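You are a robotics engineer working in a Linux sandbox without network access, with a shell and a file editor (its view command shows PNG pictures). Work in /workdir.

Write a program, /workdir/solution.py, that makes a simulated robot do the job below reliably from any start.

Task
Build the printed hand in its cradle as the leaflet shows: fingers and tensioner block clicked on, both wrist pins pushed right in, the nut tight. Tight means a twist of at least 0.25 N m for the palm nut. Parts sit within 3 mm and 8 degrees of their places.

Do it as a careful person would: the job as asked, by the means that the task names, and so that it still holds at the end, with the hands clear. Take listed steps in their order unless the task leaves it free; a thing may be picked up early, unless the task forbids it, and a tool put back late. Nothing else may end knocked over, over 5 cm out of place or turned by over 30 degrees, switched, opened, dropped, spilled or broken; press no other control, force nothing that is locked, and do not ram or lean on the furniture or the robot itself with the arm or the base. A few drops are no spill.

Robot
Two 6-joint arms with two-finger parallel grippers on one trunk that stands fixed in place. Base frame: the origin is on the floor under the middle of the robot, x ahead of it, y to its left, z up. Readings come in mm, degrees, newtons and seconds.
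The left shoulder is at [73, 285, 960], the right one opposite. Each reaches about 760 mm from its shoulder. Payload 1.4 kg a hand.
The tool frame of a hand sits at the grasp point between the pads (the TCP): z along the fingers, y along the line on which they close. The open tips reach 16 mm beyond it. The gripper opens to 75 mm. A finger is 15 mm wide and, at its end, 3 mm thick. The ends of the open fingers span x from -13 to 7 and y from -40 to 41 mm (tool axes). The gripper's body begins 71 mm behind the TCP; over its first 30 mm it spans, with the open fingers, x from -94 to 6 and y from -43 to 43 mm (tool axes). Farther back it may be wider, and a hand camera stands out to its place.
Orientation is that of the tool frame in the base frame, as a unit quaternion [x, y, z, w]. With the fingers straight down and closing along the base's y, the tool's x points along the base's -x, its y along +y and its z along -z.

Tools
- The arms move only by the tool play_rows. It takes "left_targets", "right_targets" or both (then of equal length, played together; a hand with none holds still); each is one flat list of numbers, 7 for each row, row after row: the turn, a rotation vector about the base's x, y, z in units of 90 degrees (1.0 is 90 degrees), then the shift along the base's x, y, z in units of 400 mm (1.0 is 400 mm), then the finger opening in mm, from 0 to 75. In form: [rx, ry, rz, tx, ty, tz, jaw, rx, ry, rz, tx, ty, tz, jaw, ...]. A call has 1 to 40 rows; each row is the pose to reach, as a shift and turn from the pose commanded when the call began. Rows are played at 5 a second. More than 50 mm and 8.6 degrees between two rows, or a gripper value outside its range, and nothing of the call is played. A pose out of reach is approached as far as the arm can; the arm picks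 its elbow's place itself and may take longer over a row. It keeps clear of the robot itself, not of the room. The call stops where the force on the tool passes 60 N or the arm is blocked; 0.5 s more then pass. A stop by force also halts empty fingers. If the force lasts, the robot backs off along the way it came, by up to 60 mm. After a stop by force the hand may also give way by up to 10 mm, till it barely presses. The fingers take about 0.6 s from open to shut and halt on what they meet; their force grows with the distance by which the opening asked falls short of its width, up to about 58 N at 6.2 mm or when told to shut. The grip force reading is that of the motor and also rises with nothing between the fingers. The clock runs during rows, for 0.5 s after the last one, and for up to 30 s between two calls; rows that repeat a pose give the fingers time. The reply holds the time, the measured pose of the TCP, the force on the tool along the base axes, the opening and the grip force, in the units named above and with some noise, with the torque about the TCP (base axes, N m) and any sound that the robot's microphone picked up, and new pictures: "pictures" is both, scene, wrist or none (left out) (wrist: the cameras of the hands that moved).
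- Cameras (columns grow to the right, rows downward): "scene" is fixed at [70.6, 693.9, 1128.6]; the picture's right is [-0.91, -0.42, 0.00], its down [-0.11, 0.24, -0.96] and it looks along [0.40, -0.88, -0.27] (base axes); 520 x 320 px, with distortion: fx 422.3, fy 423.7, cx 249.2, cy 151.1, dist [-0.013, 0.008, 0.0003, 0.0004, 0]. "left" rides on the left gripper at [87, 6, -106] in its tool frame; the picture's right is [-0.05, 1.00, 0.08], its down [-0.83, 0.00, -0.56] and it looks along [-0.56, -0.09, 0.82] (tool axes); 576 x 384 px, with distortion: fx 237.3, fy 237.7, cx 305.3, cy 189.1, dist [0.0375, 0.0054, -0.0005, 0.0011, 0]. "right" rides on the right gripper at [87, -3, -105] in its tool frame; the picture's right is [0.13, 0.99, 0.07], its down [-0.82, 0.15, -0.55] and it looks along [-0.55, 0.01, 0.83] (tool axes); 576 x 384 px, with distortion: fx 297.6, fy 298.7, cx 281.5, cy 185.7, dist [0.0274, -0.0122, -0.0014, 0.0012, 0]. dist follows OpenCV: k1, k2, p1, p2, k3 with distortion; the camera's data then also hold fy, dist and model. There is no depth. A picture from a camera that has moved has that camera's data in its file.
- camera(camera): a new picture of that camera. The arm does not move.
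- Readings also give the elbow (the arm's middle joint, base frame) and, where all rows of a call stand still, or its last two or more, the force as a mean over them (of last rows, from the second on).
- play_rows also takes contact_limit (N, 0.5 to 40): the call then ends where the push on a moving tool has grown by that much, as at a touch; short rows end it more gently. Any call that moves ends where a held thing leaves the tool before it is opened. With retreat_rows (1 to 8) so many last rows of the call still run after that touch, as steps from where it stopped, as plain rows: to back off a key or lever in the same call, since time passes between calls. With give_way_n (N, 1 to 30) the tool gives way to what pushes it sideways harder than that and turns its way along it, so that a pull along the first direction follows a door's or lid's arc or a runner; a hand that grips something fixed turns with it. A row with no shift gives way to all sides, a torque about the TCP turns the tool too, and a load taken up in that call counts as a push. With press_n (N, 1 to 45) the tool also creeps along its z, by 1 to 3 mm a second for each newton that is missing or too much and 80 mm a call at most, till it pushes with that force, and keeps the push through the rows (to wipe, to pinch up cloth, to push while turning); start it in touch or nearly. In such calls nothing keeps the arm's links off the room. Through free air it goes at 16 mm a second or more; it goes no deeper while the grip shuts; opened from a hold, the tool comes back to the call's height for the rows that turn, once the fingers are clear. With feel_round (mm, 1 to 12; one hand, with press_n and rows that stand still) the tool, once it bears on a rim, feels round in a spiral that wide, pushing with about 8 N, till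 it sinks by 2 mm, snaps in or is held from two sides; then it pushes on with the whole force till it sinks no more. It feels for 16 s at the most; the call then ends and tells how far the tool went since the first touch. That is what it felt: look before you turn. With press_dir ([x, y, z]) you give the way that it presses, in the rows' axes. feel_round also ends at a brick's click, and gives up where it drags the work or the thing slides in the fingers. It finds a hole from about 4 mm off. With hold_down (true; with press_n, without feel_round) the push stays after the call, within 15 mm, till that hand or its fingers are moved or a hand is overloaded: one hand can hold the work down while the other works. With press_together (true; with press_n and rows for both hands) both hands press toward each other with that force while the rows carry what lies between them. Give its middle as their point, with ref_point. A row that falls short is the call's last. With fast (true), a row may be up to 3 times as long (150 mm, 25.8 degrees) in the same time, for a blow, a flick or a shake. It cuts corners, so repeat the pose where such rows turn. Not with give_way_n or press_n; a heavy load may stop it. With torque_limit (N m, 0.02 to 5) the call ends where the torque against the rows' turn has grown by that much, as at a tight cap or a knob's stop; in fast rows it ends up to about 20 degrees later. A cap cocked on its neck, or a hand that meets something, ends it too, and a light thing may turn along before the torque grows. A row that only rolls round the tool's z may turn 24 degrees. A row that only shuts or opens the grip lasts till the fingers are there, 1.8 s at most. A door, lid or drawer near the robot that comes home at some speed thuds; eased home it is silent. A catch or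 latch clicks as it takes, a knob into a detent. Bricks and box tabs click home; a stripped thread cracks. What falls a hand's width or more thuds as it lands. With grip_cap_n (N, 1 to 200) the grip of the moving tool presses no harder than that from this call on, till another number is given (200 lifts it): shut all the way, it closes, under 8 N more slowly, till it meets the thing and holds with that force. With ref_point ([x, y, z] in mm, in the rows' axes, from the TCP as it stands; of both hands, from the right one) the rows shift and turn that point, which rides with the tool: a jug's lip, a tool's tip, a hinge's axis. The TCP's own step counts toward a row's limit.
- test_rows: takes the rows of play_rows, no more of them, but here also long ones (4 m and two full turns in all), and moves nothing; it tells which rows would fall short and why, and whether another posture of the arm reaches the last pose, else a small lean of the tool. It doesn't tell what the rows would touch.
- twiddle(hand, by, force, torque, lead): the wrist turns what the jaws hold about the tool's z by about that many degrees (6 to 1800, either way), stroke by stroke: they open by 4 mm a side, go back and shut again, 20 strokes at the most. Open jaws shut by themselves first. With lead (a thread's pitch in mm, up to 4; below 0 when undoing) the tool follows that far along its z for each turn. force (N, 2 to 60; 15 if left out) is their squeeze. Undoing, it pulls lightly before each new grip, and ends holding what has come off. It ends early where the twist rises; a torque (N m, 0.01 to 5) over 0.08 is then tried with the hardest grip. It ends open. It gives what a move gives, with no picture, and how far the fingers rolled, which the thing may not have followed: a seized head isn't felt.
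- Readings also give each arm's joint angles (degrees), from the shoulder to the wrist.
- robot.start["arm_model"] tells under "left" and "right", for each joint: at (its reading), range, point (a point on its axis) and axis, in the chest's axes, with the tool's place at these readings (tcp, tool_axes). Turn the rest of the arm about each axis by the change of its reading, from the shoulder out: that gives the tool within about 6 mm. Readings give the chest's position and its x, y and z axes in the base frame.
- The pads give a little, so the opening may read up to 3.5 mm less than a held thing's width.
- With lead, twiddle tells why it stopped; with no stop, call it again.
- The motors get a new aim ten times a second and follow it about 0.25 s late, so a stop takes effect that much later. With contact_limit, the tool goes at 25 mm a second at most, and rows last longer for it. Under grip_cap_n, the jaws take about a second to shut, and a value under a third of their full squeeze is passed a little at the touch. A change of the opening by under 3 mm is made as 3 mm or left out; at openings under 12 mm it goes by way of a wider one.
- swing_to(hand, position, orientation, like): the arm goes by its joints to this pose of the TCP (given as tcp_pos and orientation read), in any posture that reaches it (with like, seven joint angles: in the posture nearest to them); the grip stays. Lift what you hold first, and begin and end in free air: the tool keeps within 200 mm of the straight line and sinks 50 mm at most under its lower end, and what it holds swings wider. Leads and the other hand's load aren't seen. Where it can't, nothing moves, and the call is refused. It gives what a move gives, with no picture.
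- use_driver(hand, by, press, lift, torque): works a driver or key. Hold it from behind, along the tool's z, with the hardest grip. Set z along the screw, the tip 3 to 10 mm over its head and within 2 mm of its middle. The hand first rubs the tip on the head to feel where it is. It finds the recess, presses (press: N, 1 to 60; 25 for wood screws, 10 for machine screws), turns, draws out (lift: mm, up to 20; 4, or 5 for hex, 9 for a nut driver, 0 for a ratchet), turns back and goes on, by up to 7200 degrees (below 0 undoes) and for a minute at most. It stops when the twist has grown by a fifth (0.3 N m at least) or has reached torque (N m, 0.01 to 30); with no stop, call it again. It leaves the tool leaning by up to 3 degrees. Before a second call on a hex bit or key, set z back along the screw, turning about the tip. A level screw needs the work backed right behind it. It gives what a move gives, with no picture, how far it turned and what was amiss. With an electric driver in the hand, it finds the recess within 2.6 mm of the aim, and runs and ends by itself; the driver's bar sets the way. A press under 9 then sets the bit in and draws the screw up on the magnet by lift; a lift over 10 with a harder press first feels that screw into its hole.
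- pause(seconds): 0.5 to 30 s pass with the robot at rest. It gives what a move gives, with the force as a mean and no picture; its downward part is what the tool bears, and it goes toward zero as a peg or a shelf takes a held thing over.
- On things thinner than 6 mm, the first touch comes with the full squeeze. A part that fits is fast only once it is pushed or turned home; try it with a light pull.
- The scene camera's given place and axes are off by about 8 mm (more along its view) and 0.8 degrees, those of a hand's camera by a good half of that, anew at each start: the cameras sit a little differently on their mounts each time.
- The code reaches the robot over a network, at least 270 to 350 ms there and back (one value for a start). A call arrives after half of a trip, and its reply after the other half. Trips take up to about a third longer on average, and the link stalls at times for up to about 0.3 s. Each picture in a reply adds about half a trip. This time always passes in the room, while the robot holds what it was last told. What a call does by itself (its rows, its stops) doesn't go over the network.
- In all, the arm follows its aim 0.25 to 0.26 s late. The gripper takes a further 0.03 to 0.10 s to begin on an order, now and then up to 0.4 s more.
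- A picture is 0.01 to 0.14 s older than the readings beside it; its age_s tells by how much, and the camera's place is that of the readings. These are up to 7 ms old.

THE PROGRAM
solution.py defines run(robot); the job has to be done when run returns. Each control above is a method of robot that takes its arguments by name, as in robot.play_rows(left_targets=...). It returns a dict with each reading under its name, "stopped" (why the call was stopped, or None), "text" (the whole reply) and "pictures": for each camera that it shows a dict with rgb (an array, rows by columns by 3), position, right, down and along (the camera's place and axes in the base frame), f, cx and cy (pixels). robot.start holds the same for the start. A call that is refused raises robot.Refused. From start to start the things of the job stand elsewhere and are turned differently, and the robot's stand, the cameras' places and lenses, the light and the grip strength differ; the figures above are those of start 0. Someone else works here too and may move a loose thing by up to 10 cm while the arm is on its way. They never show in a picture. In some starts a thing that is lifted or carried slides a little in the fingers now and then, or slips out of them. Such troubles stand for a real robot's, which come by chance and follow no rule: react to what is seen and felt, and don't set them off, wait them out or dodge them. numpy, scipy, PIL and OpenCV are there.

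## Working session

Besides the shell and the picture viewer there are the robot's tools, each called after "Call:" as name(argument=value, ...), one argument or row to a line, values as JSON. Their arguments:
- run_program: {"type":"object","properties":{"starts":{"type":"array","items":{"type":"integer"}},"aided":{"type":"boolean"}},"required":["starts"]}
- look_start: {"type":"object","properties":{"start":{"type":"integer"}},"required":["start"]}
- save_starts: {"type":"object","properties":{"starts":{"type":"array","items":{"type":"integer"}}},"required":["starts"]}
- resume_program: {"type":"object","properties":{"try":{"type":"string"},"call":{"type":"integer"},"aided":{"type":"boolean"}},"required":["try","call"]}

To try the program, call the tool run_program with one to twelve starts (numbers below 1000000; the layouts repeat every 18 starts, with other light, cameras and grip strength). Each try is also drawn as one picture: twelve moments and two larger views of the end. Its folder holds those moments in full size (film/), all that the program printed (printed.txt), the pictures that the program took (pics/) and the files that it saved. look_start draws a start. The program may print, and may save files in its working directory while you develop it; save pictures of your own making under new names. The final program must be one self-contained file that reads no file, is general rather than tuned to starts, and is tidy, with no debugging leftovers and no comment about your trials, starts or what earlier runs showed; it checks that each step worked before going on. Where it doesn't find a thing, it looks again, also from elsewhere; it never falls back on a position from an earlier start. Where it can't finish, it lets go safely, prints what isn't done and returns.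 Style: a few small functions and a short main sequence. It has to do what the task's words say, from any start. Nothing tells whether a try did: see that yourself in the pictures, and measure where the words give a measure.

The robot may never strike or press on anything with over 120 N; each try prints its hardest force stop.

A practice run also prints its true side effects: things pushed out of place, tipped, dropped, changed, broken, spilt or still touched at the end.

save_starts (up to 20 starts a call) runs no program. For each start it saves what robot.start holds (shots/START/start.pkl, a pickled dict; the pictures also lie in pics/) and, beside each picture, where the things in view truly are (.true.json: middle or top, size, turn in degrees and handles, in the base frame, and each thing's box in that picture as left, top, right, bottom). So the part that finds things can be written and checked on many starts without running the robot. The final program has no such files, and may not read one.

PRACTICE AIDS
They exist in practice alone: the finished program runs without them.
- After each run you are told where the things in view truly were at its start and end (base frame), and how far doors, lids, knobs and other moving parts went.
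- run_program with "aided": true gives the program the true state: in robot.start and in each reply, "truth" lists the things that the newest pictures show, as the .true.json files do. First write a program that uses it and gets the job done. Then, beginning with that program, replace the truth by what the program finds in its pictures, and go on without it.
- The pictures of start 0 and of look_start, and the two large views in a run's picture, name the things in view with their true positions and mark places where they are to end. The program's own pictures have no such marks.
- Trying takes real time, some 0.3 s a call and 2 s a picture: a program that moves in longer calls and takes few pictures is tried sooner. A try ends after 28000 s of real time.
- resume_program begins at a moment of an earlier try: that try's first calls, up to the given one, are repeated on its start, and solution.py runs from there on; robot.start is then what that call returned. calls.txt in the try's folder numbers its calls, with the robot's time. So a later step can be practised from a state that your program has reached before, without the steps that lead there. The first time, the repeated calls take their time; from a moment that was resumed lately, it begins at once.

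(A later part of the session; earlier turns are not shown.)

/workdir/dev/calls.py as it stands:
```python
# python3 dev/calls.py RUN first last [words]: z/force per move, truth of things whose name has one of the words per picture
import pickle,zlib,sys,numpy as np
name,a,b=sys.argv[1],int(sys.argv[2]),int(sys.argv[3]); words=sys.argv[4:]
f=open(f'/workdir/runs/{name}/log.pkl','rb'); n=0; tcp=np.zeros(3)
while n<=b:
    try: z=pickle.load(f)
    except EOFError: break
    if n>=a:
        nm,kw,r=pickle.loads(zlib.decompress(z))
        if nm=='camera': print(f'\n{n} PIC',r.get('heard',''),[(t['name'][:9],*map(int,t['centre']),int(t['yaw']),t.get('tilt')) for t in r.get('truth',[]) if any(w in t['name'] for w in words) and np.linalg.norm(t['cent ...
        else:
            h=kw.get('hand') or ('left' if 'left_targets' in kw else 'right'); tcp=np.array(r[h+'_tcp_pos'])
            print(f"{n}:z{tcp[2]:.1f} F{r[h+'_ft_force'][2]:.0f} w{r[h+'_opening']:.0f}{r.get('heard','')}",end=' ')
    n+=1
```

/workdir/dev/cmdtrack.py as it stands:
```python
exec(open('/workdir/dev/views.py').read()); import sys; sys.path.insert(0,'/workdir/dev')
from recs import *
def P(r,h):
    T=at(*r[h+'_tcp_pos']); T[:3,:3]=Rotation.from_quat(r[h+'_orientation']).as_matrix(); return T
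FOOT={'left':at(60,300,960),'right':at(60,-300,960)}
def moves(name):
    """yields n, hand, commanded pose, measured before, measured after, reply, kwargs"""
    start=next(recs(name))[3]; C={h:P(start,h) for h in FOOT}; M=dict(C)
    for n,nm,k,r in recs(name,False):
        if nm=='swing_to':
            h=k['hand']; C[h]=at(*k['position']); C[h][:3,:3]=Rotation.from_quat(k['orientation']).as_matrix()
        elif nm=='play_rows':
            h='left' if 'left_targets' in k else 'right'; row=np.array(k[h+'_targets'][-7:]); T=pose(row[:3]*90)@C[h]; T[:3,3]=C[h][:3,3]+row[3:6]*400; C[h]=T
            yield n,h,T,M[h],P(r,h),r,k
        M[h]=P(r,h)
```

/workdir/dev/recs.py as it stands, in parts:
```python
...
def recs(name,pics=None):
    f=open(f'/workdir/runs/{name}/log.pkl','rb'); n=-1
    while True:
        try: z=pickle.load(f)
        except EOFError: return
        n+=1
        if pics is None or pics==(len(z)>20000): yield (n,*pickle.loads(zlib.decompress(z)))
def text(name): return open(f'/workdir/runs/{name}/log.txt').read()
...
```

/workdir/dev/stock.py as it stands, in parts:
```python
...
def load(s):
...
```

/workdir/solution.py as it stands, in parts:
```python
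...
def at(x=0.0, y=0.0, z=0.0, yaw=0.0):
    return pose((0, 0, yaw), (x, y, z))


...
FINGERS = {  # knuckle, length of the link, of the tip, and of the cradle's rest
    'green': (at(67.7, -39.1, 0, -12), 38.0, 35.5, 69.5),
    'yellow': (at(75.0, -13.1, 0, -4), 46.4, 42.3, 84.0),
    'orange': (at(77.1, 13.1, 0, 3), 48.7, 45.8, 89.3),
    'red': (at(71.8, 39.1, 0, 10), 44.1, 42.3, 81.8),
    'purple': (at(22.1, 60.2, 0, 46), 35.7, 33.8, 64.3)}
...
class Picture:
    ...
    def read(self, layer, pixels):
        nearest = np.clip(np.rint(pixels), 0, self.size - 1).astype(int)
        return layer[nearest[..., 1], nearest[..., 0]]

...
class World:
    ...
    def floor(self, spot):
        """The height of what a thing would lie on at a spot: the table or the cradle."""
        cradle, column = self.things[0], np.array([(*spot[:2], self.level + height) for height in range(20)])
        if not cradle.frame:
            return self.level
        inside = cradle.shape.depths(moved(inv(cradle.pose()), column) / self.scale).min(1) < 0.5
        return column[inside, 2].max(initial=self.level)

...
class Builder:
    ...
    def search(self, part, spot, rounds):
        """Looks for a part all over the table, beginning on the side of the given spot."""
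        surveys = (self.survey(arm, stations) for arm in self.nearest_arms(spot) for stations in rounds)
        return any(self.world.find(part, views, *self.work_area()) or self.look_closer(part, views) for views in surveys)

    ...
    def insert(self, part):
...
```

```bash
cd /workdir && cat src/20_shapes.py; cat dev/harness.py
```

```text
# ---------------------------------------------------------------- the kit
# All parts of a kit grow or shrink together; these are the measures at scale 1. The hand's frame lies between
# the cradle's pegs, with x towards the fingers and y towards the thumb.

FINGERS = {  # knuckle, length of the link, of the tip, and of the cradle's rest
    'green': (at(67.7, -39.1, 0, -12), 38.0, 35.5, 69.5),
    'yellow': (at(75.0, -13.1, 0, -4), 46.4, 42.3, 84.0),
    'orange': (at(77.1, 13.1, 0, 3), 48.7, 45.8, 89.3),
    'red': (at(71.8, 39.1, 0, 10), 44.1, 42.3, 81.8),
    'purple': (at(22.1, 60.2, 0, 46), 35.7, 33.8, 64.3)}


def finger_section(x, width=8.2, height=18.1):
    k = width / 8.2
    return prism(mirrored([(width, 0), (width, height - 2.4 * k), (4.4 * k, height - 0.4 * k), (0, height)], 0), x, x, 0)


def finger_body(x0, x1):
    return [(np.vstack([finger_section(x0), finger_section(x1)]), 'own')]


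def lobe(root, end, height, cut):
    """Outline of a lug with two cut corners."""
    neck = end - cut * np.sign(end - root)
    return [(root, 0), (neck, 0), (end, cut), (end, height - cut), (neck, height), (root, height)]


def fork(x):
    cheeks = [(prism(lobe(x - 8.8, x + 7.3, 13.7, 3.9), 4.1 * side, 8.2 * side, 1), 'own') for side in (1, -1)]
    return cheeks + [(prism(circle(x, 7.7, 1.8, 12), -4.1, 4.1, 1), 'steel')]


def hook():
    return [(prism([(-7.3, 10), (-7.3, 12.6), (-3.3, 16.6), (9, 16.6), (9, 10)], -3.7, 3.7, 1), 'own'),
            (box(-7.3, -2.7, -3.7, 3.7, 2.3, 10), 'own'), (box(2.7, 9, -3.7, 3.7, 2.3, 10), 'own')]


def dot(x, y, radius, top):
    return prism(circle(x, y, radius), top - 1, top + 0.1), 'dot'


def slab(x, y, height):
    return prism(mirrored(mirrored([(x, y - 2.2), (x - 2.2, y)], 0), 1), 0, height), 'own'


def arch(width, shoulder, top):
    """Outline of half an ellipse on two upright walls."""
    return np.vstack([(width, 0), circle(0, 0, 1)[:9] * (width, top - shoulder) + (0, shoulder), (-width, 0)])


def link_solids(length):
    return hook() + finger_body(9, length - 8.8) + fork(length)


def tip_solids(length):
    seam = finger_section(length - 14.6, 8, 17.2)
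    cap = np.vstack([seam, finger_section(length - 3.5, 6.8, 14.3), finger_section(length, 4.5, 7.9)])
    return hook() + [(np.vstack([finger_section(9), seam]), 'own'), (cap, 'black')]


def palm_solids():
    solids = [(prism(mirrored([(-12.7, 32.3), (-8.3, 33.54)], 1), 0, 20.7), 'own'),
              (box(41.4, 54.1, -47.6, 47.6, 0, 20.7), 'own'),
              (prism(mirrored([(-8.3, 28), (41.4, 41.8)], 1), 0, 4.1), 'own'),
              (prism(circle(2.2, 0, 7.4), 4.1, 20.7), 'own'),
              (prism(circle(2.2, 0, 3), 20.7, 37.3), 'steel'), (prism(circle(27.7, 0, 3.1), 4.1, 27), 'steel')]
    for side in (1, -1):
        solids += [(prism(np.array([(-8.3, 28), (-8.3, 33.54), (41.4, 47.6), (41.4, 41.8)]) * (1, side), 0, 20.7), 'own'),
                   (prism(lobe(-16.8, -32.6, 23.7, 4.1) + [(-12.7, 0), (-12.7, 20.7)], 26.3 * side, 32.3 * side, 1), 'own'),
                   dot(0, 22.2 * side, 4.6, 4.1)]
    for colour, (knuckle, *_) in FINGERS.items():
        stub = fork(0) + finger_body(-30 if colour == 'purple' else -24, -8.8) + [dot(-12.3, 0, 3.8, 18.1)]
        solids += [(moved(knuckle, corners), paint) for corners, paint in stub]
    return solids


def cover_solids():
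    return [(prism(mirrored([(-11.7, 31.9), (37.3, 45.5), (41.5, 41.3)], 1), 0, 8.4), 'own'),
            dot(2.2, 0, 3.2, 8.4), dot(27.7, 0, 3.2, 8.4)]


def cuff_solids():
    outer, inner = arch(40.2, 14.6, 42.4), arch(35.4, 14.6, 37.9)
    solids = [(prism([*outer[i:i + 2], *inner[i:i + 2]], -47.1, 42.7, 0), 'own') for i in range(len(outer) - 1)]
    for side in (1, -1):
        solids += [(prism(lobe(42.7, 62.9, 23.6, 3.9), 34 * side, 40.2 * side, 1), 'own'),
                   (prism(circle(54.4, 14.4, 4.3), 33.9 * side, 40.3 * side, 1), 'dot')]
    return solids + [(box(-19.9, 19.9, -13.6, 13.6, 40.6, 43.1), 'own'), (box(-12.7, 12.7, -7.3, 7.3, 43.1, 52.8), 'own')]


def block_solids():
    return [slab(19.7, 13.8, 17), (box(-13, 13, -7.6, 7.6, -0.1, 1), 'slot'), *(dot(x, 0, 2.8, 17.5) for x in (-11.6, 0, 11.6))]


def cradle_solids():
    return ([(box(-145.5, 135.3, -95.2, 132.5, -19.8, -13.9), 'own'), (box(-104.3, -92.3, 52.2, 124.7, -15, -13.8), 'dot'),
             (box(-132, -1.7, -46.8, 46.8, -13.9, 0), 'rest'), (box(-132, -128, -46.8, 46.8, 0, 4.9), 'rest'),
             (prism(mirrored([(-1.7, 46.8), (66, 55.6)], 1), -13.9, 0), 'rest'),
             (prism(arch(34, 15.5, 37), -113.3, -49.8, 0), 'rest')]
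            + [(moved(knuckle, box(-28, rest, -9.9, 9.9, -13.9, 0)), 'rest') for knuckle, _, _, rest in FINGERS.values()]
            + [(prism(circle(0, 22.2 * side, 2.7), 0, 8.5), 'steel') for side in (1, -1)])


def jaw_solids(side, opening):
    """The two fingers of a gripper, in its tool frame."""
    sign = 1 if side == 'left' else -1
    tip = [(14.2, -6.4, 0, 2.7), (-12.4, -30.2, 1, 7.45)]
    solids = [box(-45, 5.7, sign * (opening / 2 - 35.1), sign * (opening / 2 + 3), -69.1, -64.3)]
    for way, root in ((sign, [(-49.5, -61.9, 3, 23), (-69.1, -94, 3, 23)]),
                      (-sign, [(-54.5, -65.7, 3, 25.1), (-62.5, -80, 3, 25.1)])):
        rings = [box(back, 5.7, way * (opening / 2 + inner), way * (opening / 2 + outer), z, z)
                 for z, back, inner, outer in tip + root]
        solids += [np.vstack(pair) for pair in zip(rings, rings[1:])]
    return [(corners, 'own') for corners in solids]




# ================= development harness
import pickle, sys, time, traceback, zlib
np.set_printoptions(suppress=True, precision=1, linewidth=200)
_run = run; ONLY = None
def _f(v, p=1): return '[' + ' '.join('%.*f' % (p, x) for x in v) + ']'
class Enough(BaseException): pass
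class Logged:
    def __init__(s, robot):
        s.r, s.start, s.Refused, s.n, s.truth = robot, robot.start, robot.Refused, 0, None
        s.f = None if getattr(robot, 'replay', 0) == 1 else open('log.pkl', 'wb'); s.put('start', {}, robot.start)
    def put(s, name, kw, r):
        if s.f: pickle.dump(zlib.compress(pickle.dumps((name, kw, r)), 1), s.f); s.f.flush()
    def __getattr__(s, name):
        def call(**kw):
            if s.n > 2100 or time.time() - T0 > 5400: raise Enough()
            r = getattr(s.r, name)(**kw); s.n += 1; s.put(name, kw, r); s.last = r
            if r.get('truth') and r.get('pictures'): s.truth = r['truth']
            extra = [l for l in r['text'].split('\n') if not l.startswith(('t:', 'left_', 'right_', 'chest', 'left joints', 'right joints', 'picture', 'truth', 'stops so'))] if name != 'camera' else []
            o = {k: v for k, v in kw.items() if 'targets' not in k and k != 'press_dir'}
            if extra:
                h = kw.get('hand') or ('left' if 'left_targets' in kw else 'right')
                print(f'    #{s.n} {name} F={r.get(h + "_ft_force")} w={r.get(h + "_opening")}', ' | '.join(extra)[:300])
            return r
        return call
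def _wrap(owner, name, after):
    f = getattr(owner, name) if owner else globals()[name]
    def g(*a, **k):
        out = f(*a, **k); after(out, *a); return out
    setattr(owner, name, g) if owner else globals().__setitem__(name, g)
def _truth(w, p):
    if not LOG.truth or not p.frame: return ''
    m = w.middle(p); t = min(LOG.truth, key=lambda t: norm(np.array(t['centre']) - m) + 30 * (p.name.split()[-1] not in t['name']))
    return f"| true {_f(np.array(t['centre']) - m)} {t['yaw']:.0f} {t.get('tilt')}" if p.name.split()[-1] in t['name'] else ''
def _pose(T): return _f(np.r_[T[:3, 3], yaw_of(T), np.degrees(np.arccos(np.clip(T[2, 2], -1, 1)))], 0)
def _plan(out, w, arms, p, c):
    g, relay = out
    print(f'#{LOG.n} t={time.process_time():.0f} PLAN {p.name} at', _pose(p.pose()), *([g.arm.side, 'cost %.0f w %.0f' % (g.cost, g.width), 'lean %.0f' % np.degrees(np.arcsin(-(p.pose() @ g.hold)[2, 0])), g.slack if any(g.slack) else ''] if g else ['NONE']), '' if relay is None else f'relay {_pose(relay)}')
_wrap(None, 'plan', _plan)
_wrap(World, 'find', lambda out, w, t, views, *a: len(views) < 18 and print(f'  #{LOG.n} find {t.name} {len(views)}v {t.score:.2f}', _pose(t.pose()) if out else 'NOT FOUND', _truth(w, t)))
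def _track(out, w, v, t, *a):
    t.seen = out
    if out:
        a, b = moved(out.pose, t.shape.middle), moved(w.seen_from(v, t.pose()), t.shape.middle)
        t.news = 'e=%.2f c=%.2f lat %.1f ray %.1f rot %.1f' % (out.edges, out.colours, norm(np.cross(a, unit(b))), norm(a) - norm(b), norm(twist(inv(out.pose) @ w.seen_from(v, t.pose()))[:3]))
    else: t.news = 'unseen'
_wrap(World, 'track', _track)
_wrap(Builder, 'confirm', lambda out, b, p: print(f'  #{LOG.n} confirm {out} {p.news}', _truth(b.world, p)))
_wrap(Builder, 'inspect_hold', lambda out, b, p, *a: print(f'  #{LOG.n} hold w={b.arm.opening} {p.news}', _f(twist(p.frame.local() @ b.grasp.hold)), _truth(b.world, p)))
def _off(b, p): return _f(twist(inv(b.seat(p)) @ p.pose()))
_wrap(Builder, 'lower', lambda out, b, p, *a: print(f'  #{LOG.n} LOWER {p.name}', _off(b, p), 'base', _off(b, p.base) if p.base is not b.cradle else ''))
_wrap(Builder, 'mount', lambda out, b, p, *a: print(f'  #{LOG.n} RESULT {p.name} {p.news}', _off(b, p), _truth(b.world, p)))
_wrap(Builder, 'fasten', lambda out, b, p: print(f'  #{LOG.n} FAST {p.name} True real={time.time() - T0:.0f}'))
_wrap(None, 'plan_bridge', lambda out, w, arms, palm, spot, *a: print(f'  #{LOG.n} BRIDGE', out[0].side, _f(moved(inv(spot), out[2])), _f(out[0].joints(out[1]), 0)))
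_wrap(Builder, 'wind', lambda out, b, c, w: print(f'  #{LOG.n} WIND {out:.2f} z={b.parts[13].places[0][2, 3]:.1f}', *TQ) or TQ.clear()); TQ = []
_wrap(Arm, 'turn', lambda out, arm, poses, *a: TQ.append('%d:%.0f/%.0f' % (len(poses), 100 * arm.torque[2], norm((arm.tool() - poses[-1])[:3, 3]))))
def _press(out, arm, T, force=0, *a):
    if force > 4.5: print(f'      #{LOG.n} press {force:.0f}', _f(arm.force, 0), _f(arm.torque, 2), _f(twist(inv(T) @ arm.tool())), *map(str.upper, arm.sounds))
_wrap(Arm, 'press', _press)
T0 = time.time()
_add = Builder.add
def _add2(b, p):
    if p.base is not b.cradle and not p.base.mounted or ONLY and not any(word in p.name for word in ONLY): return
    try: return _add(b, p)
    except Trouble: print('NOT DONE', p.name)
    except Exception: traceback.print_exc(file=sys.stdout); raise Enough()
    if b.grasp: b.recover(p)
_dh = Builder.drive_home
Builder.drive_home = lambda b, *pins: _dh(b, *[p for p in pins if p.mounted])
_wrap(Builder, 'gauge', lambda out, b, p: print(f'  #{LOG.n} GAUGE {p.name} {out:.1f} {p.news}', _f(twist(inv(b.pin_place(p)) @ p.pose())), 'cuff', _off(b, p.base), _truth(b.world, p)))
_wrap(Builder, 'tap', lambda out, b, p: print(f'  #{LOG.n} TAP {p.name}'))
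_wrap(Builder, 'tug', lambda out, b, p: print(f'  #{LOG.n} TUG {p.name} {out}'))
Builder.add = _add2
_wrap(Builder, 'take_stock', lambda out, b: print('STOCK scale %.3f level %.1f' % (b.world.scale, b.world.level), _pose(b.cradle.pose()), _pose(b.world.things[-1].pose()), ' '.join('%.2f' % p.score if p.frame else 'NO:' + p.name for p in b.parts)))
_wrap(Builder, '__init__', lambda out, b, *a: globals().__setitem__('B', b))
def run(robot):
    global LOG
    LOG = Logged(robot); out = sys.stdout
    if LOG.f: sys.stdout = open('log.txt', 'w', buffering=1)
    try: _run(LOG)
    except Enough: print('ENOUGH Error')
    except Exception: traceback.print_exc(file=sys.stdout)
    finally: sys.stdout = out
```

```bash
cd /workdir && cat dev/seg.sh; python3 dev/brief.py 022 | cut -c1-900
```

```text
#!/bin/bash
# dev/seg.sh RUN first last [grep -v pattern]: log lines of those calls
awk -v a=$2 -v b=$3 '{if (match($0,/#[0-9]+/)) n=substr($0,RSTART+1,RLENGTH-1)+0} n>=a && n<=b' /workdir/runs/$1/log.txt | grep -v "${4:-zzzz}" | sed 's/^ *//; s/; the commanded pose is now the measured one//; s/stopped in row/row/' | cut -c1-${W:-160}
36:  | 41 palmL. | 69 gl+LBbBb+UF < did not click>+LBbBb+UF < did not click>+LBs. | 332 ylLBbBs. | 394 ol+Ls. | 444 rlLs. | 478 pl+LBs. | 543 gtLBbBb+UF < did not click>+LBbBb+UF < did not click>++++++++ <d not be taken>++++++++ <d not be taken>++++++++ <d not be taken> FAIL | 1176 ytLLBs. | 1247 otLBbs. | 1307 rt+LBbBb+UF < did not click>+LLBbBb+UF < did not click>+?+++++++ <d not be taken>++++++ ENOUGH Error
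37:  | 48 palm+L. | 105 glLs. | 144 yl+Ls. | 204 olLs. | 233 rlLs. | 266 plLLLLLL < did not go in>+LLLLLL < did not go in>+sL. | 514 gtLLBbBb+UF < did not click>+LBbBb+UF < did not click>+ <nd was held up>(thud)+LLL <nd was held up> <nd was held up> FAIL | 860 yt+LLLLLL < did not go in>+LLLLLL < did not go in>+LLLLLL < did not go in>+LLLLLL < did not go in>++++++++ <d not be taken> FAIL | 1574 ot+LLLLLL < did not go in>+LLLLLL < did not go in>+ ENOUGH Error
38:  | 47 palmL. | 80 gl+LBbBs. | 158 yl <nd was held up>++sL. | 229 olsL. | 256 rl+sL. | 307 plLLLLLL < did not go in>+Ls. | 456 gt+Ls. | 519 yt+Ls. | 580 otLLLLLL < did not go in>(thud)+LBbBb+UF < did not click> <not be reached> <not be reached> <not be reached> FAIL | 786 rtLBbBb+UF < did not click>+LBbBb+UF < did not click>+LLLLBbBb+UF < did not click>+?? <he grip missed>++LLBbB+?? <he grip missed> FAIL | 1217 pt?+ <nd was held up>+ <nd was held up>+?+? <nd was held up> <not be reached> <not be reached> FAIL | 1290 tb?+ <nd was held up>+ <nd was held up>+ <nd was held up>+?+ <nd was held up>+?+?+?+?+?+?+?+? <d not be taken> FAIL | 1472 coverL. | 1505 nutLwwwwwwwwwwwwwwwwwwwwwwwwwwwwwwwwwwww < not get tight>wwwwwwwwwwwwwwwwwwww ENOUGH Error
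39:  | 54 palm?+L. | 96 glLBbBs. | 172 ylLBs. | 224 olLLs. | 285 rl?+Ls. | 327 plLBs. | 382 gtLs. | 417 ytLBbBb+UF < did not click>+LBbBbs. | 576 ot+LBbs. | 647 rtLBbBb+UF < did not click>+LBbBb+UF < did not click>+LBbBb+UT. | 910 pt+LBbs. | 983 tb?+??+L. | 1056 coverLL. | 1116 nutLwwwwwwwww. | 1301 cuff+LLL. | 1389 fwpLLL. | 1454 swpL. f1.1 s2.1t s0.1 f2.6t f0.4 s1.3t s-0.0 f1.1 | 1539 tb+Ls. f4.9 | 1609 fwp?LLLLLL < did not go in>+ <he grip missed>++?+L. ENOUGH Error
40:  | 41 palmL. | 69 gl+LBbBb+UF < did not click>+Ls. | 205 ylLs. | 243 ol+Ls. | 303 rlLs. | 337 pl?++Ls. | 400 gtLBbBb+UF < did not click>+LBbBb+UF < did not click>+LBbBb+UF < did not click>+LBbBb+UF < did not click>++++++++ <d not be taken> FAIL | 925 yt+LBbBs. | 1017 otLs. | 1063 rtLBbBb+UF < did not click>+Ls. | 1194 ptLs. | 1233 tbLLLLLL < did not go in>+ <he grip missed>+LL. | 1407 coverL. | 1441 nutLwwwwwwwwwww. | 1667 cuffL. | 1706 fwpLL. | 1764 swp+ ENOUGH Error
42:  | 68 palm+LL. | 153 gl?+LLLLBs. | 241 yl+Ls. | 301 ol+Ls. | 349 rl+Ls. | 395 pl+LBs. | 468 gt+LBbBbs. | 561 ytLBbs. | 616 otLLBbBb+UF < did not click>+LLBbBb+UF < did not click>++++++++ <d not be taken>+?++?+++++ <d not be taken>++++++++ <d not be taken> FAIL | 1308 rt+LBbBb+UF < did not click>+LBbBb+UF < did not click>++++++++ <d not be taken>++++++++ <d not be taken>++++++++ <d not be taken> FAIL | 1957 pt ENOUGH Error
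43:  | 40 palm?+L. | 83 glLBbBb+ <n on something> < was not found> < was not found> < was not found> < was not found> FAIL | 525 yl+LBbBb+UF < did not click>+LBbBs. | 725 olLLs. | 772 rlLs. | 809 plLBs. | 862 yt+LBs. | 955 ot+LLBs. | 1061 rt+LLLLLL < did not go in>+LBs. | 1268 pt+Ls. | 1335 tbL. | 1381 coverL. | 1420 nut+Lwwwwwww ENOUGH Error
45:  | 47 palmL. | 79 gl+LBbBb+UF < did not click>+LBbBb+UF < did not click>+LBbBb+UF < did not click>+LBbBs. | 426 ylLBBb+UF < did not click>++Ls. | 558 olLs. | 590 rl+Ls. | 651 pl+LBs. | 719 gt+Ls. | 780 ytLLs. | 828 otLBbBb+UF < did not click>+LBs. | 966 rt+Ls. | 1013 ptLs. | 1046 tbL. | 1076 coverL. | 1113 nut+Lwwwwwwwwwww. | 1369 cuff+L. | 1422 fwpL. | 1458 swp+L. f-0.2 s2.8t s1.3 f0.9 s0.8 | 1553 tbLs. f2.7t f2.4 s-3.7 finf | 1611 fwp?? <he grip missed>++L. s5.5 | 1695 swp?? <he grip missed>+L. finf | 1747 fwp?? <he grip missed>+L. s6.5 | 1805 swpL ENOUGH Error
47:  | 41 palmL. | 71 glsL. | 111 yl+sL. | 174 ol?++sL. | 248 rl+sL. | 299 pl+Ls. | 360 gtLBbBb+UF < did not click>+LBbBb+UF < did not click>++++++++ <d not be taken>++++++++ <d not be taken>++++++++ <d not be taken> FAIL | 1062 yt+LLLBbBb+UF < did not click>+ <he grip missed> < was not found> < was not found> < was not found> FAIL | 1694 ot+LLLBbBbs. | 1842 rt+Ls. | 1909 ptD(thud) <e measured one>+LBs. | 1991 tb+L. | 2058 cover ENOUGH Error
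48:  | 42 palm++L. | 129 glLLLLBs. | 232 yl+LBs. | 297 olLs. | 333 rl+Ls. | 385 plLs. | 422 gtLLs. | 471 yt+Ls. | 532 ot+LLs. | 616 rtLs. | 660 ptLLLs. | 726 tb+LL. | 815 cover? <not be reached> <not be reached> <not be reached> <not be reached> <not be reached> FAIL | 837 nut+LLLwwwwwwwwww. | 1113 cuff+L. | 1177 fwp+L. | 1235 swp+L. f2.5t f-0.5 s0.9 | 1320 tb?+?Ls. f7.7 | 1372 fwpLLL. s-4.9 f2.0t f0.9 s-5.2
50:  | 64 palm+L. | 121 gl?++LBbBs. | 232 yl+sL. | 286 ol+Ls. | 359 rl+Ls. | 420 plLBs. | 465 gt+Ls. | 523 ytLs. | 565 ot+sL. | 623 rtsL. | 656 pt+Ls. | 713 tb+L. | 769 coverL. | 796 nutLLwwwwwwww. | 990 cuffL. | 1028 fwpLLLL. | 1135 swpL. f2.9t f0.3 s-0.0 | 1187 tbLs. f1.5t f12.0 | 1246 fwp?? <he grip missed>++L. sinf | 1321 swp?? <he grip missed>++L. f3.2t f1.3 s0.7 f2.1t f-1.5 s0.8
51:  | 41 palmL. | 69 gl+LLBbBbs. | 184 yl+LBbs. | 260 ol+Ls. | 308 rl+?+LBBb+UF < did not click>+LBs. | 490 plLBs. | 538 gtLs. | 571 yt?+?+Ls. | 636 otLLs. | 697 rtLs. | 731 pt+Ls. | 782 tb+L. | 840 coverL. | 875 nutLwwwwwwwwwww. | 1100 cuff+L. | 1166 fwp+LLLLLL. | 1294 swp?++L. f2.2t f-0.7 s0.8 | 1373 tbLs. f-0.4 s1.3t s-0.3 f2.9t f-0.5 s1.4t s-0.4 f-0.2
```

```bash
cd /workdir && W=170 dev/seg.sh 022_start37 280 370 'confirm' | head -70; python3 dev/pics.py 022_start37 299 305 -c 2 -s 4 --crop 210 90 360 250
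```

```text
#281 hold w=13.9 e=0.58 c=0.52 lat 0.2 ray -0.7 rot 0.6 [0.1 -0.1 0.0 -1.2 -0.1 0.3] | true [0.3 2.1 -0.7] -82 0
#284 hold w=13.9 e=0.48 c=0.55 lat 0.0 ray -0.9 rot 0.1 [0.1 -0.1 0.1 -1.2 -0.1 0.3] | true [0.2 3.2 -0.6] -82 1
#294 hold w=13.9 e=0.45 c=0.61 lat 0.1 ray -1.0 rot 1.2 [0.3 -0.1 0.1 -1.2 -0.1 0.2] | true [0.7 2.4 0.6] -82 1
#294 LOWER purple link [-0.8 -0.6 -0.0 2.0 -0.2 7.3] base [0.0 -0.3 0.9 0.4 0.1 0.2]
#296 hold w=13.9 e=0.57 c=0.54 lat 0.1 ray -0.4 rot 0.3 [0.1 -0.2 0.3 -1.1 -0.1 0.2] | true [0.8 3.1 -0.1] -82 2
#299 hold w=13.9 e=0.52 c=0.57 lat 0.1 ray -0.3 rot 0.2 [0.1 -0.3 0.3 -1.1 -0.2 0.2] | true [0.1 2.6 -0.5] -82 1
#305 hold w=13.9 e=0.43 c=0.63 lat 0.1 ray -1.1 rot 0.8 [0.2 -0.2 0.2 -1.1 -0.1 0.2] | true [-0.2 2.5 -0.2] -82 1
#305 LOWER purple link [-0.2 -0.2 0.1 0.5 0.3 8.3] base [-0.1 -0.3 0.9 0.4 -0.1 0.2]
#307 hold w=13.9 e=0.56 c=0.57 lat 0.0 ray -1.2 rot 0.4 [0.0 -0.1 0.3 -1.1 -0.1 0.1] | true [-0.1 2.8 -0.0] -82 1
#308 hold w=13.9 e=0.56 c=0.57 lat 0.0 ray -1.1 rot 0.2 [0.0 -0.0 0.3 -1.1 -0.2 0.0] | true [-0.1 2.8 -0.1] -82 1
#321 hold w=13.9 e=0.46 c=0.59 lat 0.0 ray -0.8 rot 0.7 [0.1 -0.1 0.2 -1.0 -0.1 0.0] | true [-0.1 3.4 -0.0] -82 1
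#321 LOWER purple link [-0.4 -0.3 0.1 0.8 0.4 8.1] base [-0.1 -0.3 1.0 0.4 -0.3 0.2]
#323 hold w=13.9 e=0.55 c=0.55 lat 0.0 ray -0.2 rot 0.3 [-0.0 -0.2 0.4 -1.0 -0.2 -0.0] | true [0.1 2.8 -0.3] -82 2
#325 hold w=13.9 e=0.57 c=0.56 lat 0.0 ray -1.5 rot 0.5 [-0.1 -0.0 0.4 -1.0 -0.2 -0.1] | true [0.5 3.0 -0.4] -82 1
#335 hold w=13.9 e=0.36 c=0.63 lat 0.1 ray -0.8 rot 0.6 [-0.1 0.1 0.2 -1.0 -0.2 -0.1] | true [-0.1 3.2 -0.6] -82 1
#335 LOWER purple link [0.6 1.0 0.1 -1.4 0.4 10.1] base [-0.1 -0.3 1.0 0.4 -0.3 0.2]
#337 hold w=13.9 e=0.40 c=0.58 lat 0.0 ray -0.5 rot 0.1 [-0.1 0.1 0.3 -0.9 -0.2 -0.1] | true [0.6 3.4 -0.6] -82 1
#341 hold w=13.9 e=0.52 c=0.56 lat 0.1 ray 0.1 rot 0.3 [-0.1 -0.1 0.3 -0.9 -0.2 -0.1] | true [0.4 3.3 -0.2] -82 1
#351 hold w=13.9 e=0.36 c=0.62 lat 0.1 ray -0.8 rot 0.8 [-0.0 0.0 0.2 -0.9 -0.2 -0.1] | true [-0.0 2.9 -0.7] -82 1
#351 LOWER purple link [0.0 0.9 0.2 -1.2 0.3 10.0] base [-0.0 -0.3 1.1 0.4 -0.2 0.2]
#353 hold w=13.9 e=0.42 c=0.60 lat 0.0 ray -1.0 rot 0.4 [-0.3 0.0 0.2 -0.9 -0.2 -0.2] | true [0.1 3.3 -1.0] -82 1
#356 hold w=13.9 e=0.50 c=0.56 lat 0.1 ray -0.3 rot 0.4 [-0.2 0.0 0.3 -0.9 -0.2 -0.2] | true [0.8 2.9 -0.8] -82 1
#364 hold w=13.9 e=0.45 c=0.61 lat 0.1 ray -0.2 rot 0.8 [0.0 -0.1 0.2 -0.9 -0.2 -0.2] | true [0.7 3.3 0.1] -82 2
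#364 LOWER purple link [-0.6 -0.9 0.1 1.7 -0.1 7.7] base [-0.2 -0.2 0.8 0.4 -0.4 0.3]
purple link: it did not go in
#368 hold w=13.9 e=0.55 c=0.39 lat 0.1 ray 0.1 rot 0.2 [0.0 -0.1 0.4 -0.9 -0.2 -0.2] | true [0.1 2.3 -1.4] -122 1
2 (640, 1200, 3)
```

View /workdir/v/a.png

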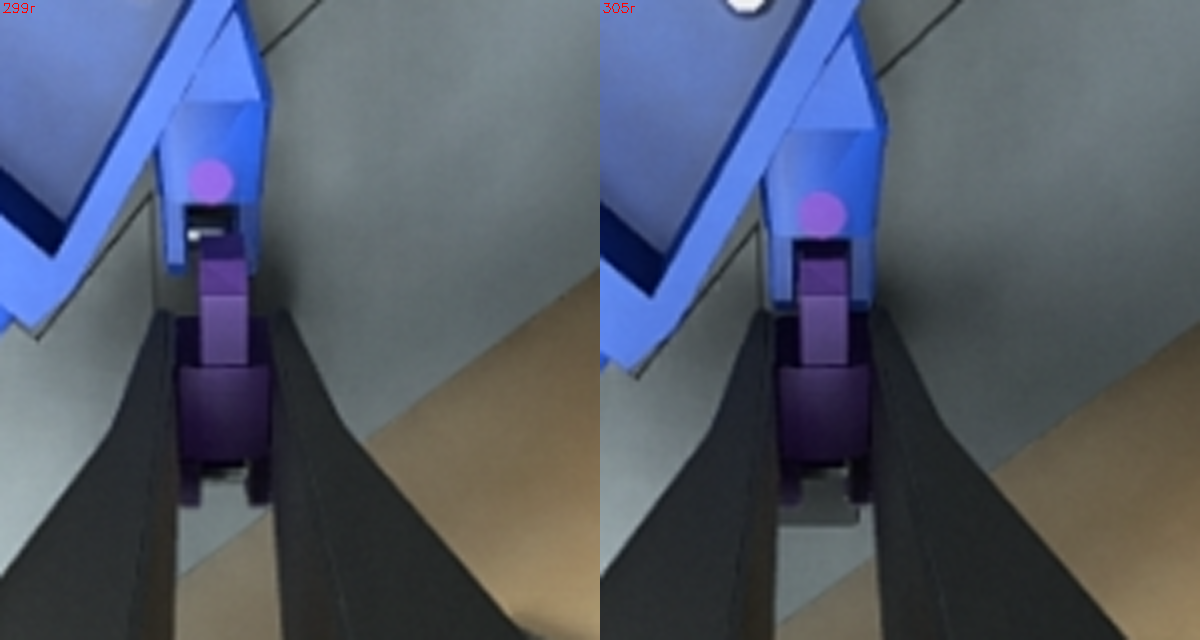

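```bash
cd /workdir && cat dev/rel.py | head -40; cat dev/replay.py | head -80; cat dev/recs.py | head -20
```

```text
# python3 dev/rel.py RUN a b: per picture, the true poses of things on the cradle (only those that changed)
import sys; sys.path.insert(0,'/workdir/dev')
from recs import *
name,a,b=sys.argv[1],int(sys.argv[2]),int(sys.argv[3]); c=np.array(re.search(r'level \S+ \[(\S+) (\S+) (\S+)',text(name)).groups(),float); seen=set()
for n,nm,kw,r in recs(name,True):
    if n>b: break
    if n<a: continue
    now={(t['name'].split()[-1],*map(int,t['centre']),int(t['yaw']),t.get('tilt')) for t in r.get('truth',[]) if np.linalg.norm(t['centre']-c)<170 and c[2]-14<t['centre'][2]<c[2]+60}
    if now-seen: print(n,*['%s %d %d %d/%d/%s;'%t for t in sorted(now-seen)])
    seen={s for s in seen if not any(s[0]==t[0] and np.linalg.norm(np.subtract(s[1:4],t[1:4]))<12 for t in now)}|now
# offline replay of a logged run with the current solution.py (dev build). b=replay('008_start18', 38) stops before call 39.
import sys,pickle,json,zlib
exec(compile(open('/workdir/solution.py').read(),'solution.py','exec'))
class Stop(BaseException): pass
def records(name):
    f=open(f'/workdir/runs/{name}/log.pkl','rb')
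    while True:
        try: yield pickle.loads(zlib.decompress(pickle.load(f)))
        except EOFError: return
class Replay:
    replay=1
    class Refused(Exception): pass
    def __init__(s,name,last): s.it=records(name); s.start=next(s.it)[2]; s.n=0; s.last=last
    nxt=None; prev=None
    def peek(s):
        if s.nxt is None:
            try: s.nxt=next(s.it)
            except StopIteration: raise Stop()
        return s.nxt
    def take(s):
        out=s.peek(); s.nxt=None; s.n+=1; LOG.n=s.n-1
        if s.n>s.last: raise Stop()
        if out[0]!='camera': s.prev=out[2]
        return out[2]
    def __getattr__(s,name):
        def call(**kw):
            if name=='camera':
                while s.peek()[0]!='camera': B.arm.note(s.take())
                return s.take()
            nm,k,r=s.peek()
            if 'grip_cap_n' in kw:
                while nm=='play_rows' and 'grip_cap_n' not in k: B.arm.note(s.take()); nm,k,r=s.peek()
            if nm==name and ('grip_cap_n' in k)==('grip_cap_n' in kw): return s.take()
            LOG.n=s.n-1
            return {**(s.prev or s.start),'stopped':None}
        return call
_init=Builder.__init__
def _init2(b,r): globals()['B']=b; _init(b,r)
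Builder.__init__=_init2
_plan0=plan
def replay(name,last=10**9):
    import re
    R={int(m[0]):list(map(float,m[1].split())) for m in re.findall(r'#(\d+) t=\d+ PLAN.*relay \[(.*)\]',open(f'/workdir/runs/{name}/log.txt').read())}
    def plan2(*a):
        g,relay=_plan0(*a); r=R.get(LOG.n)
        if relay is not None and r and norm(relay[:2,3]-r[:2])>3: relay=at(*r[:2],0,r[3]-yaw_of(relay))@at(*-relay[:2,3])@relay
        return g,relay
    globals()['plan']=plan2
    try: run(Replay(name,last))
    except Stop: pass
    return B
def overlay(w,view,things=None,k=2,crop=None,poses=None):
    im=cv2.resize(view.rgb.astype(np.uint8),None,fx=k,fy=k,interpolation=cv2.INTER_CUBIC)
    for t in things or w.things:
        if t.frame:
            seen=w.seen_from(view,t.pose()); idx,_=w.open_edges(view,t,seen)
            for u,v in (view.pixels(moved(seen,t.shape.points[idx]))+.5)*k-.5: im[min(int(round(v)),im.shape[0]-1),min(int(round(u)),im.shape[1]-1)]=(0,255,255)
    return im if crop is None else im[crop[1]*k:crop[3]*k,crop[0]*k:crop[2]*k]
def show(ims,cols=2,out='/workdir/v/a.png'):
    ims=list(ims); h=max(i.shape[0] for i in ims); w=max(i.shape[1] for i in ims)
    S=np.zeros((h*((len(ims)+cols-1)//cols),w*min(cols,len(ims)),3),np.uint8)
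    for i,im in enumerate(ims): S[i//cols*h:i//cols*h+im.shape[0],i%cols*w:i%cols*w+im.shape[1]]=im
    cv2.imwrite(out,S[...,::-1])
import pickle,zlib,re,sys,numpy as np
def recs(name,pics=None):
    f=open(f'/workdir/runs/{name}/log.pkl','rb'); n=-1
    while True:
        try: z=pickle.load(f)
        except EOFError: return
        n+=1
        if pics is None or pics==(len(z)>20000): yield (n,*pickle.loads(zlib.decompress(z)))
def text(name): return open(f'/workdir/runs/{name}/log.txt').read()
def scale_of(name): return float(re.search(r'scale (\S+)',text(name))[1])
```

```bash
cd /workdir && grep STOCK runs/022_start37/log.txt | cut -c1-100; python3 dev/rel.py 022_start37 278 366 | cut -c1-200 | head -40; echo; python3 dev/rel.py 022_start37 500 516 | cut -c1-250; W=170 dev/seg.sh 022_start37 495 514 confirm
```

```text
STOCK scale 0.875 level 742.9 [378 -288 760 7 0] [626 -314 743 10 0] 0.53 0.26 0.41 0.49 0.41 0.35 0
278 link 453 -237 769/-82/0; link 458 -316 769/-83/0; link 463 -262 769/-83/0; link 464 -289 769/-82/0; palm 398 -274 778/-82/0; pin 498 -200 750/-92/90; tip 223 -268 750/76/0; tip 419 -398 750/-61/0;
284 link 401 -218 787/-82/1;
294 link 401 -217 776/-82/1; link 454 -237 769/-82/0; link 464 -262 769/-83/0;
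296 link 403 -215 790/-82/2; link 453 -237 769/-82/0; link 463 -262 769/-83/0;
299 link 398 -217 789/-82/1;
305 link 399 -218 776/-82/1; link 464 -262 769/-83/0; palm 398 -275 778/-82/0;
307 link 399 -218 787/-82/1; link 463 -262 769/-83/0;
321 link 399 -217 776/-82/1; link 453 -238 769/-82/0;
323 link 401 -217 786/-82/2; link 453 -237 769/-82/0;
325 link 401 -217 789/-82/1;
335 link 398 -219 777/-82/1; link 453 -238 769/-82/0;
337 link 401 -218 783/-82/1;
341 link 400 -217 788/-82/1;
351 link 398 -219 777/-82/1;
353 link 400 -218 782/-82/1;
356 link 398 -218 788/-82/1;
364 link 401 -217 776/-82/2; link 454 -238 769/-82/0; link 464 -289 769/-83/0; link 464 -263 769/-83/0;

509 link 399 -218 769/-82/0; link 453 -237 769/-82/0; link 458 -316 769/-83/0; link 463 -262 769/-83/0; link 464 -289 769/-82/0; palm 398 -275 778/-82/0; pin 498 -200 750/-92/90; tip 223 -268 750/76/0; tip 419 -398 750/-61/0;
514 link 453 -238 769/-82/0;
#497 hold w=13.9 e=0.54 c=0.55 lat 0.0 ray -0.1 rot 0.7 [-0.3 1.1 0.2 0.7 -0.2 0.8] | true [0.4 2.3 0.2] -82 1
#508 play_rows F=[0.1, 0.7, 6.7] w=13.9 heard: snap
#509 hold w=13.9 e=0.45 c=0.51 lat 0.1 ray 0.1 rot 0.7 [-0.3 1.3 0.1 0.6 -0.2 0.8] | true [-0.0 2.8 0.9] -82 0
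#509 LOWER purple link [0.3 0.2 -0.0 0.1 0.5 0.0] base [0.1 -0.1 1.1 0.6 -0.2 0.4]
#514 RESULT purple link e=0.53 c=0.56 lat 0.9 ray -3.0 rot 1.8 [0.1 -0.1 -0.5 0.4 0.4 0.1] | true [-0.4 2.9 0.7] -82 0
#514 FAST purple link True real=1349
#514 t=118 PLAN green tip at [308 115 743 92 0] right cost 2 w 14 lean 12  
```

```bash
cd /workdir && cat dev/jt.py | head -20; python3 dev/calls.py 022_start37 297 306 | cut -c1-200;  python3 dev/calls.py 022_start37 315 321 | cut -c1-200; python3 dev/calls.py 022_start37 502 509 | cut -c1-200
```

```text
# python3 dev/jt.py RUN a b : per move: measured joints, aim - measured, force
exec(open('/workdir/dev/cmdtrack.py').read())
name,a,b=sys.argv[1],int(sys.argv[2]),int(sys.argv[3])
f=lambda v,p=1:'['+' '.join('%.*f'%(p,x) for x in v)+']'
for n,h,C,M0,M1,r,k in moves(name):
    if n>b: break
    if n>=a:
        qa,q=inverse(inv(FOOT[h])@C),inverse(inv(FOOT[h])@M1)
        print(n,h[0],len(k[h+'_targets'])//7,'q',f(q),'aim-q',f(qa-q),'p',f(M1[:3,3]),'F',f(r[h+'_ft_force'],0),'w%.0f'%r[h+'_opening'],r.get('heard',''),(r['stopped'] or '')[:30])
297:z805.9 F-0 w14 298:z802.0 F1 w14 
299 PIC  []
300:z793.8 F1 w14 301:z791.8 F0 w14 302:z789.1 F1 w14 303:z788.9 F4 w14 304:z787.9 F6 w14 
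305 PIC  []
306:z800.1 F-1 w14 
315:z792.9 F-0 w14 316:z796.5 F-1 w14 317:z792.2 F0 w14 318:z789.3 F2 w14 319:z788.8 F4 w14 320:z787.6 F7 w14 
321 PIC  []
502:z792.5 F-1 w14 503:z794.9 F-1 w14 504:z790.2 F2 w14 505:z785.5 F2 w14 506:z783.7 F1 w14 507:z780.8 F3 w14 508:z779.3 F7 w14snap 
509 PIC  []
```

```bash
cd /workdir && python3 dev/jt.py 022_start37 298 304 | cut -c1-200; echo; python3 dev/jt.py 022_start37 503 508 | cut -c1-200; grep "PLAN purple link" runs/022_start37/log.txt; python3 dev/pics.py 022_start37 305 509 335 364 -c 2 -s 1
```

```text
298 r 1 q [20.0 38.7 82.7 64.0 5.5 -32.9] aim-q [-0.3 0.5 0.1 -0.2 0.2 -0.3] p [394.3 -220.3 802.0] F [-1 -0 1] w14  
300 r 1 q [19.9 39.6 83.2 62.4 5.7 -32.7] aim-q [-0.4 0.6 0.4 -0.3 0.4 -0.2] p [394.9 -221.5 793.8] F [-4 -1 1] w14  
301 r 1 q [19.8 40.1 82.9 62.4 5.7 -32.8] aim-q [-0.2 0.6 0.1 -0.6 0.3 -0.2] p [395.6 -222.3 791.8] F [-2 -1 0] w14  
302 r 1 q [19.9 40.3 83.3 61.7 5.7 -32.7] aim-q [-0.1 0.8 0.6 -0.5 0.3 -0.2] p [395.6 -221.4 789.1] F [-2 -1 1] w14  
303 r 1 q [19.8 40.2 83.5 61.4 5.7 -32.8] aim-q [-0.0 1.3 0.8 -0.9 0.3 -0.1] p [396.1 -221.7 788.9] F [0 1 4] w14  
304 r 4 q [20.0 40.3 83.5 61.1 5.6 -32.8] aim-q [-0.3 2.1 0.9 -1.9 -0.5 -0.1] p [396.1 -220.1 787.9] F [-0 3 6] w14  

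503 r 1 q [14.4 26.5 101.9 41.5 -6.3 -37.7] aim-q [-0.2 -0.6 -0.1 -0.1 0.1 0.0] p [394.8 -222.5 794.9] F [1 0 -1] w14  
504 r 1 q [14.5 27.2 102.2 40.4 -6.2 -37.2] aim-q [-0.3 0.8 0.5 -0.4 -0.0 -0.3] p [395.3 -222.1 790.2] F [-0 -0 2] w14  
505 r 1 q [14.4 28.0 102.3 40.0 -6.2 -37.4] aim-q [-0.2 0.5 0.8 -0.8 0.0 -0.2] p [394.3 -223.1 785.5] F [-2 0 2] w14  
506 r 1 q [14.4 28.2 102.4 39.4 -6.4 -37.4] aim-q [-0.1 0.9 0.8 -0.9 0.2 -0.2] p [395.0 -222.5 783.7] F [0 -1 1] w14  
507 r 1 q [14.5 28.7 102.5 38.9 -6.2 -37.5] aim-q [-0.2 0.9 0.9 -1.2 0.1 -0.1] p [395.1 -222.4 780.8] F [-0 0 3] w14  
508 r 4 q [14.4 28.9 102.7 38.5 -6.4 -37.4] aim-q [-0.1 1.6 1.2 -0.4 0.2 -0.2] p [394.9 -222.6 779.3] F [0 1 7] w14 snap 
#266 t=80 PLAN purple link at [312 -554 742 -165 0] right cost 11 w 14 lean -6  
#374 t=94 PLAN purple link at [373 -585 742 15 0] right cost 2 w 14 lean 12  
#475 t=113 PLAN purple link at [374 -660 742 0 0] right cost 17 w 14 lean 12  
4 (768, 1152, 3)
```

View /workdir/v/a.png

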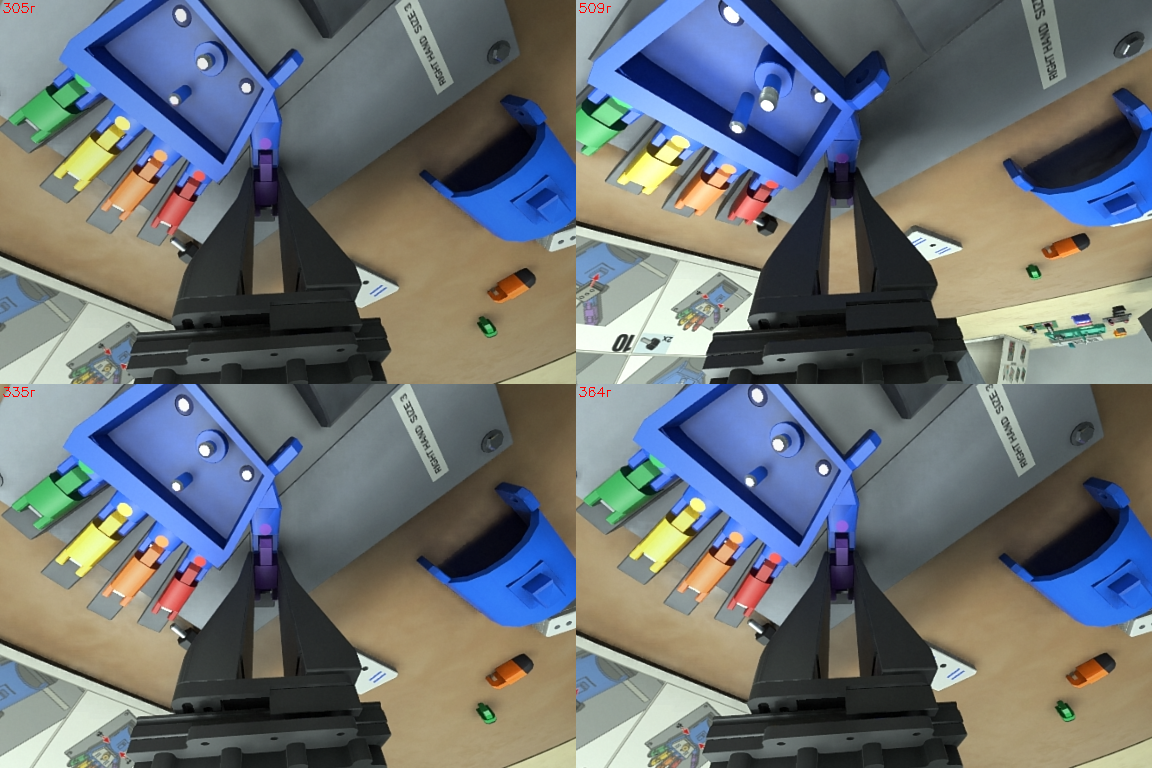

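```bash
cd /workdir && cat > dev/overlap.py <<'EOF'
# finger outline against fork cheeks for each LOWER of a link or tip
import sys,glob,os,pickle; sys.path.insert(0,'/workdir/dev')
from recs import *
src=open('/workdir/solution.py').read().split('# ================= development harness')[0]; exec(src)
rows=[]
for d in sorted(sum((glob.glob(f'/workdir/runs/{p}_start*') for p in sys.argv[1:]),[])):
    name=os.path.basename(d)
    try: tx=text(name)
    except Exception: continue
    m=re.search(r'scale (\S+) level \S+ \[(\S+) (\S+) (\S+) (\S+)',tx)
    if not m: continue
    sc,cy=float(m[1]),float(m[5]); lines=tx.split('\n'); want={}
    for i,l in enumerate(lines):
        m=re.search(r'#(\d+) LOWER (\w+) (link|tip) \[(.*?)\]',l)
        if m:
            h=re.search(r'w=(\S+) .*?\[(.*?)\]',lines[i-1]); want[int(m[1])]=(m[2],m[3],np.array(m[4].split(),float),float(h[1]),np.array(h[2].split(),float))
    for n,nm,kw,r in recs(name,True):
        if n in want:
            col,kind,off,w,slip=want[n]; side=kw['camera']; p=r['pictures'][side]
            k=FINGERS[col]; dirx=(at(yaw=cy)@k[0])[:3,0]
            al=np.array(p['along']); sign=np.sign(-np.array(p['down'])@dirx*-1)
            rows.append((name,n,col,kind,sc,sign,np.degrees(np.arctan2(abs(al@dirx),-al[2]))-34,w-16.4*sc,slip,off))
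pickle.dump(rows,open('/tmp/overlap.pkl','wb')); print(len(rows))
EOF
time python3 dev/overlap.py 020 021 022
```

```text
327
real	0m26.406s
user	0m24.880s
sys	0m1.635s
```

```bash
cd /workdir && cat > /tmp/o2.py <<'EOF'
import pickle,numpy as np,collections
src=open('/workdir/solution.py').read().split('# ================= development harness')[0]; exec(src)
rows=pickle.load(open('/tmp/overlap.pkl','rb')); T=collections.defaultdict(list)
for name,n,col,kind,sc,sign,lean,dw,slip,off in rows:
    mid=(FINGERS[col][1]/2-2 if kind=='link' else 17)*sc
    if sign>0: edge=mid-7.7+slip[3]+np.tan(np.radians(lean))*(0 if lean<0 else -6)+off[3]*0
    else: edge=mid-slip[3]-4.4-np.tan(np.radians(42+lean))*(10*sc)
    gap=edge-7.3*sc
    if abs(off[4])<1.3 and off[5]<12: T[(sign,int(np.floor(gap)) if sign>0 else int(np.floor(gap/3))*3)].append(off[5])
for k in sorted(T): z=np.array(T[k]); print(k,len(z),'stall>5: %d'%(z>5).sum(),np.round(np.sort(z),0).astype(int) if len(z)<40 else np.percentile(z,(10,50,90)))
print(np.percentile([r[7] for r in rows],(10,50,90)))
EOF
python3 /tmp/o2.py
```

```text
(np.float64(1.0), -6) 3 stall>5: 1 [1 5 5]
(np.float64(1.0), -5) 14 stall>5: 6 [-1 -1  1  1  1  2  3  4  7  7  7  7  7  7]
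(np.float64(1.0), -4) 11 stall>5: 3 [-1  0  0  1  1  1  1  3  7  8  9]
(np.float64(1.0), -3) 45 stall>5: 13 [0.54 2.4  8.46]
(np.float64(1.0), -2) 51 stall>5: 16 [0.4 1.5 9.8]
(np.float64(1.0), -1) 48 stall>5: 10 [-0.06  1.    8.63]
(np.float64(1.0), 0) 14 stall>5: 0 [0 0 0 0 0 1 1 1 1 1 1 1 2 3]
(np.float64(1.0), 1) 17 stall>5: 1 [-1 -1 -1  0  0  0  0  0  1  1  1  2  2  2  2  2  6]
(np.float64(1.0), 2) 19 stall>5: 0 [-3 -1  0  0  0  0  1  1  1  1  1  1  1  2  2  2  3  3  3]
(np.float64(1.0), 3) 16 stall>5: 0 [-1  0  1  1  1  1  1  1  1  1  1  1  2  2  2  3]
(np.float64(1.0), 4) 10 stall>5: 1 [0 0 1 1 1 1 2 2 3 9]
(np.float64(1.0), 5) 6 stall>5: 1 [1 2 2 2 2 6]
(np.float64(1.0), 6) 1 stall>5: 0 [1]
(np.float64(1.0), 7) 2 stall>5: 0 [1 2]
[-0.56   -0.45   -0.3012]
```

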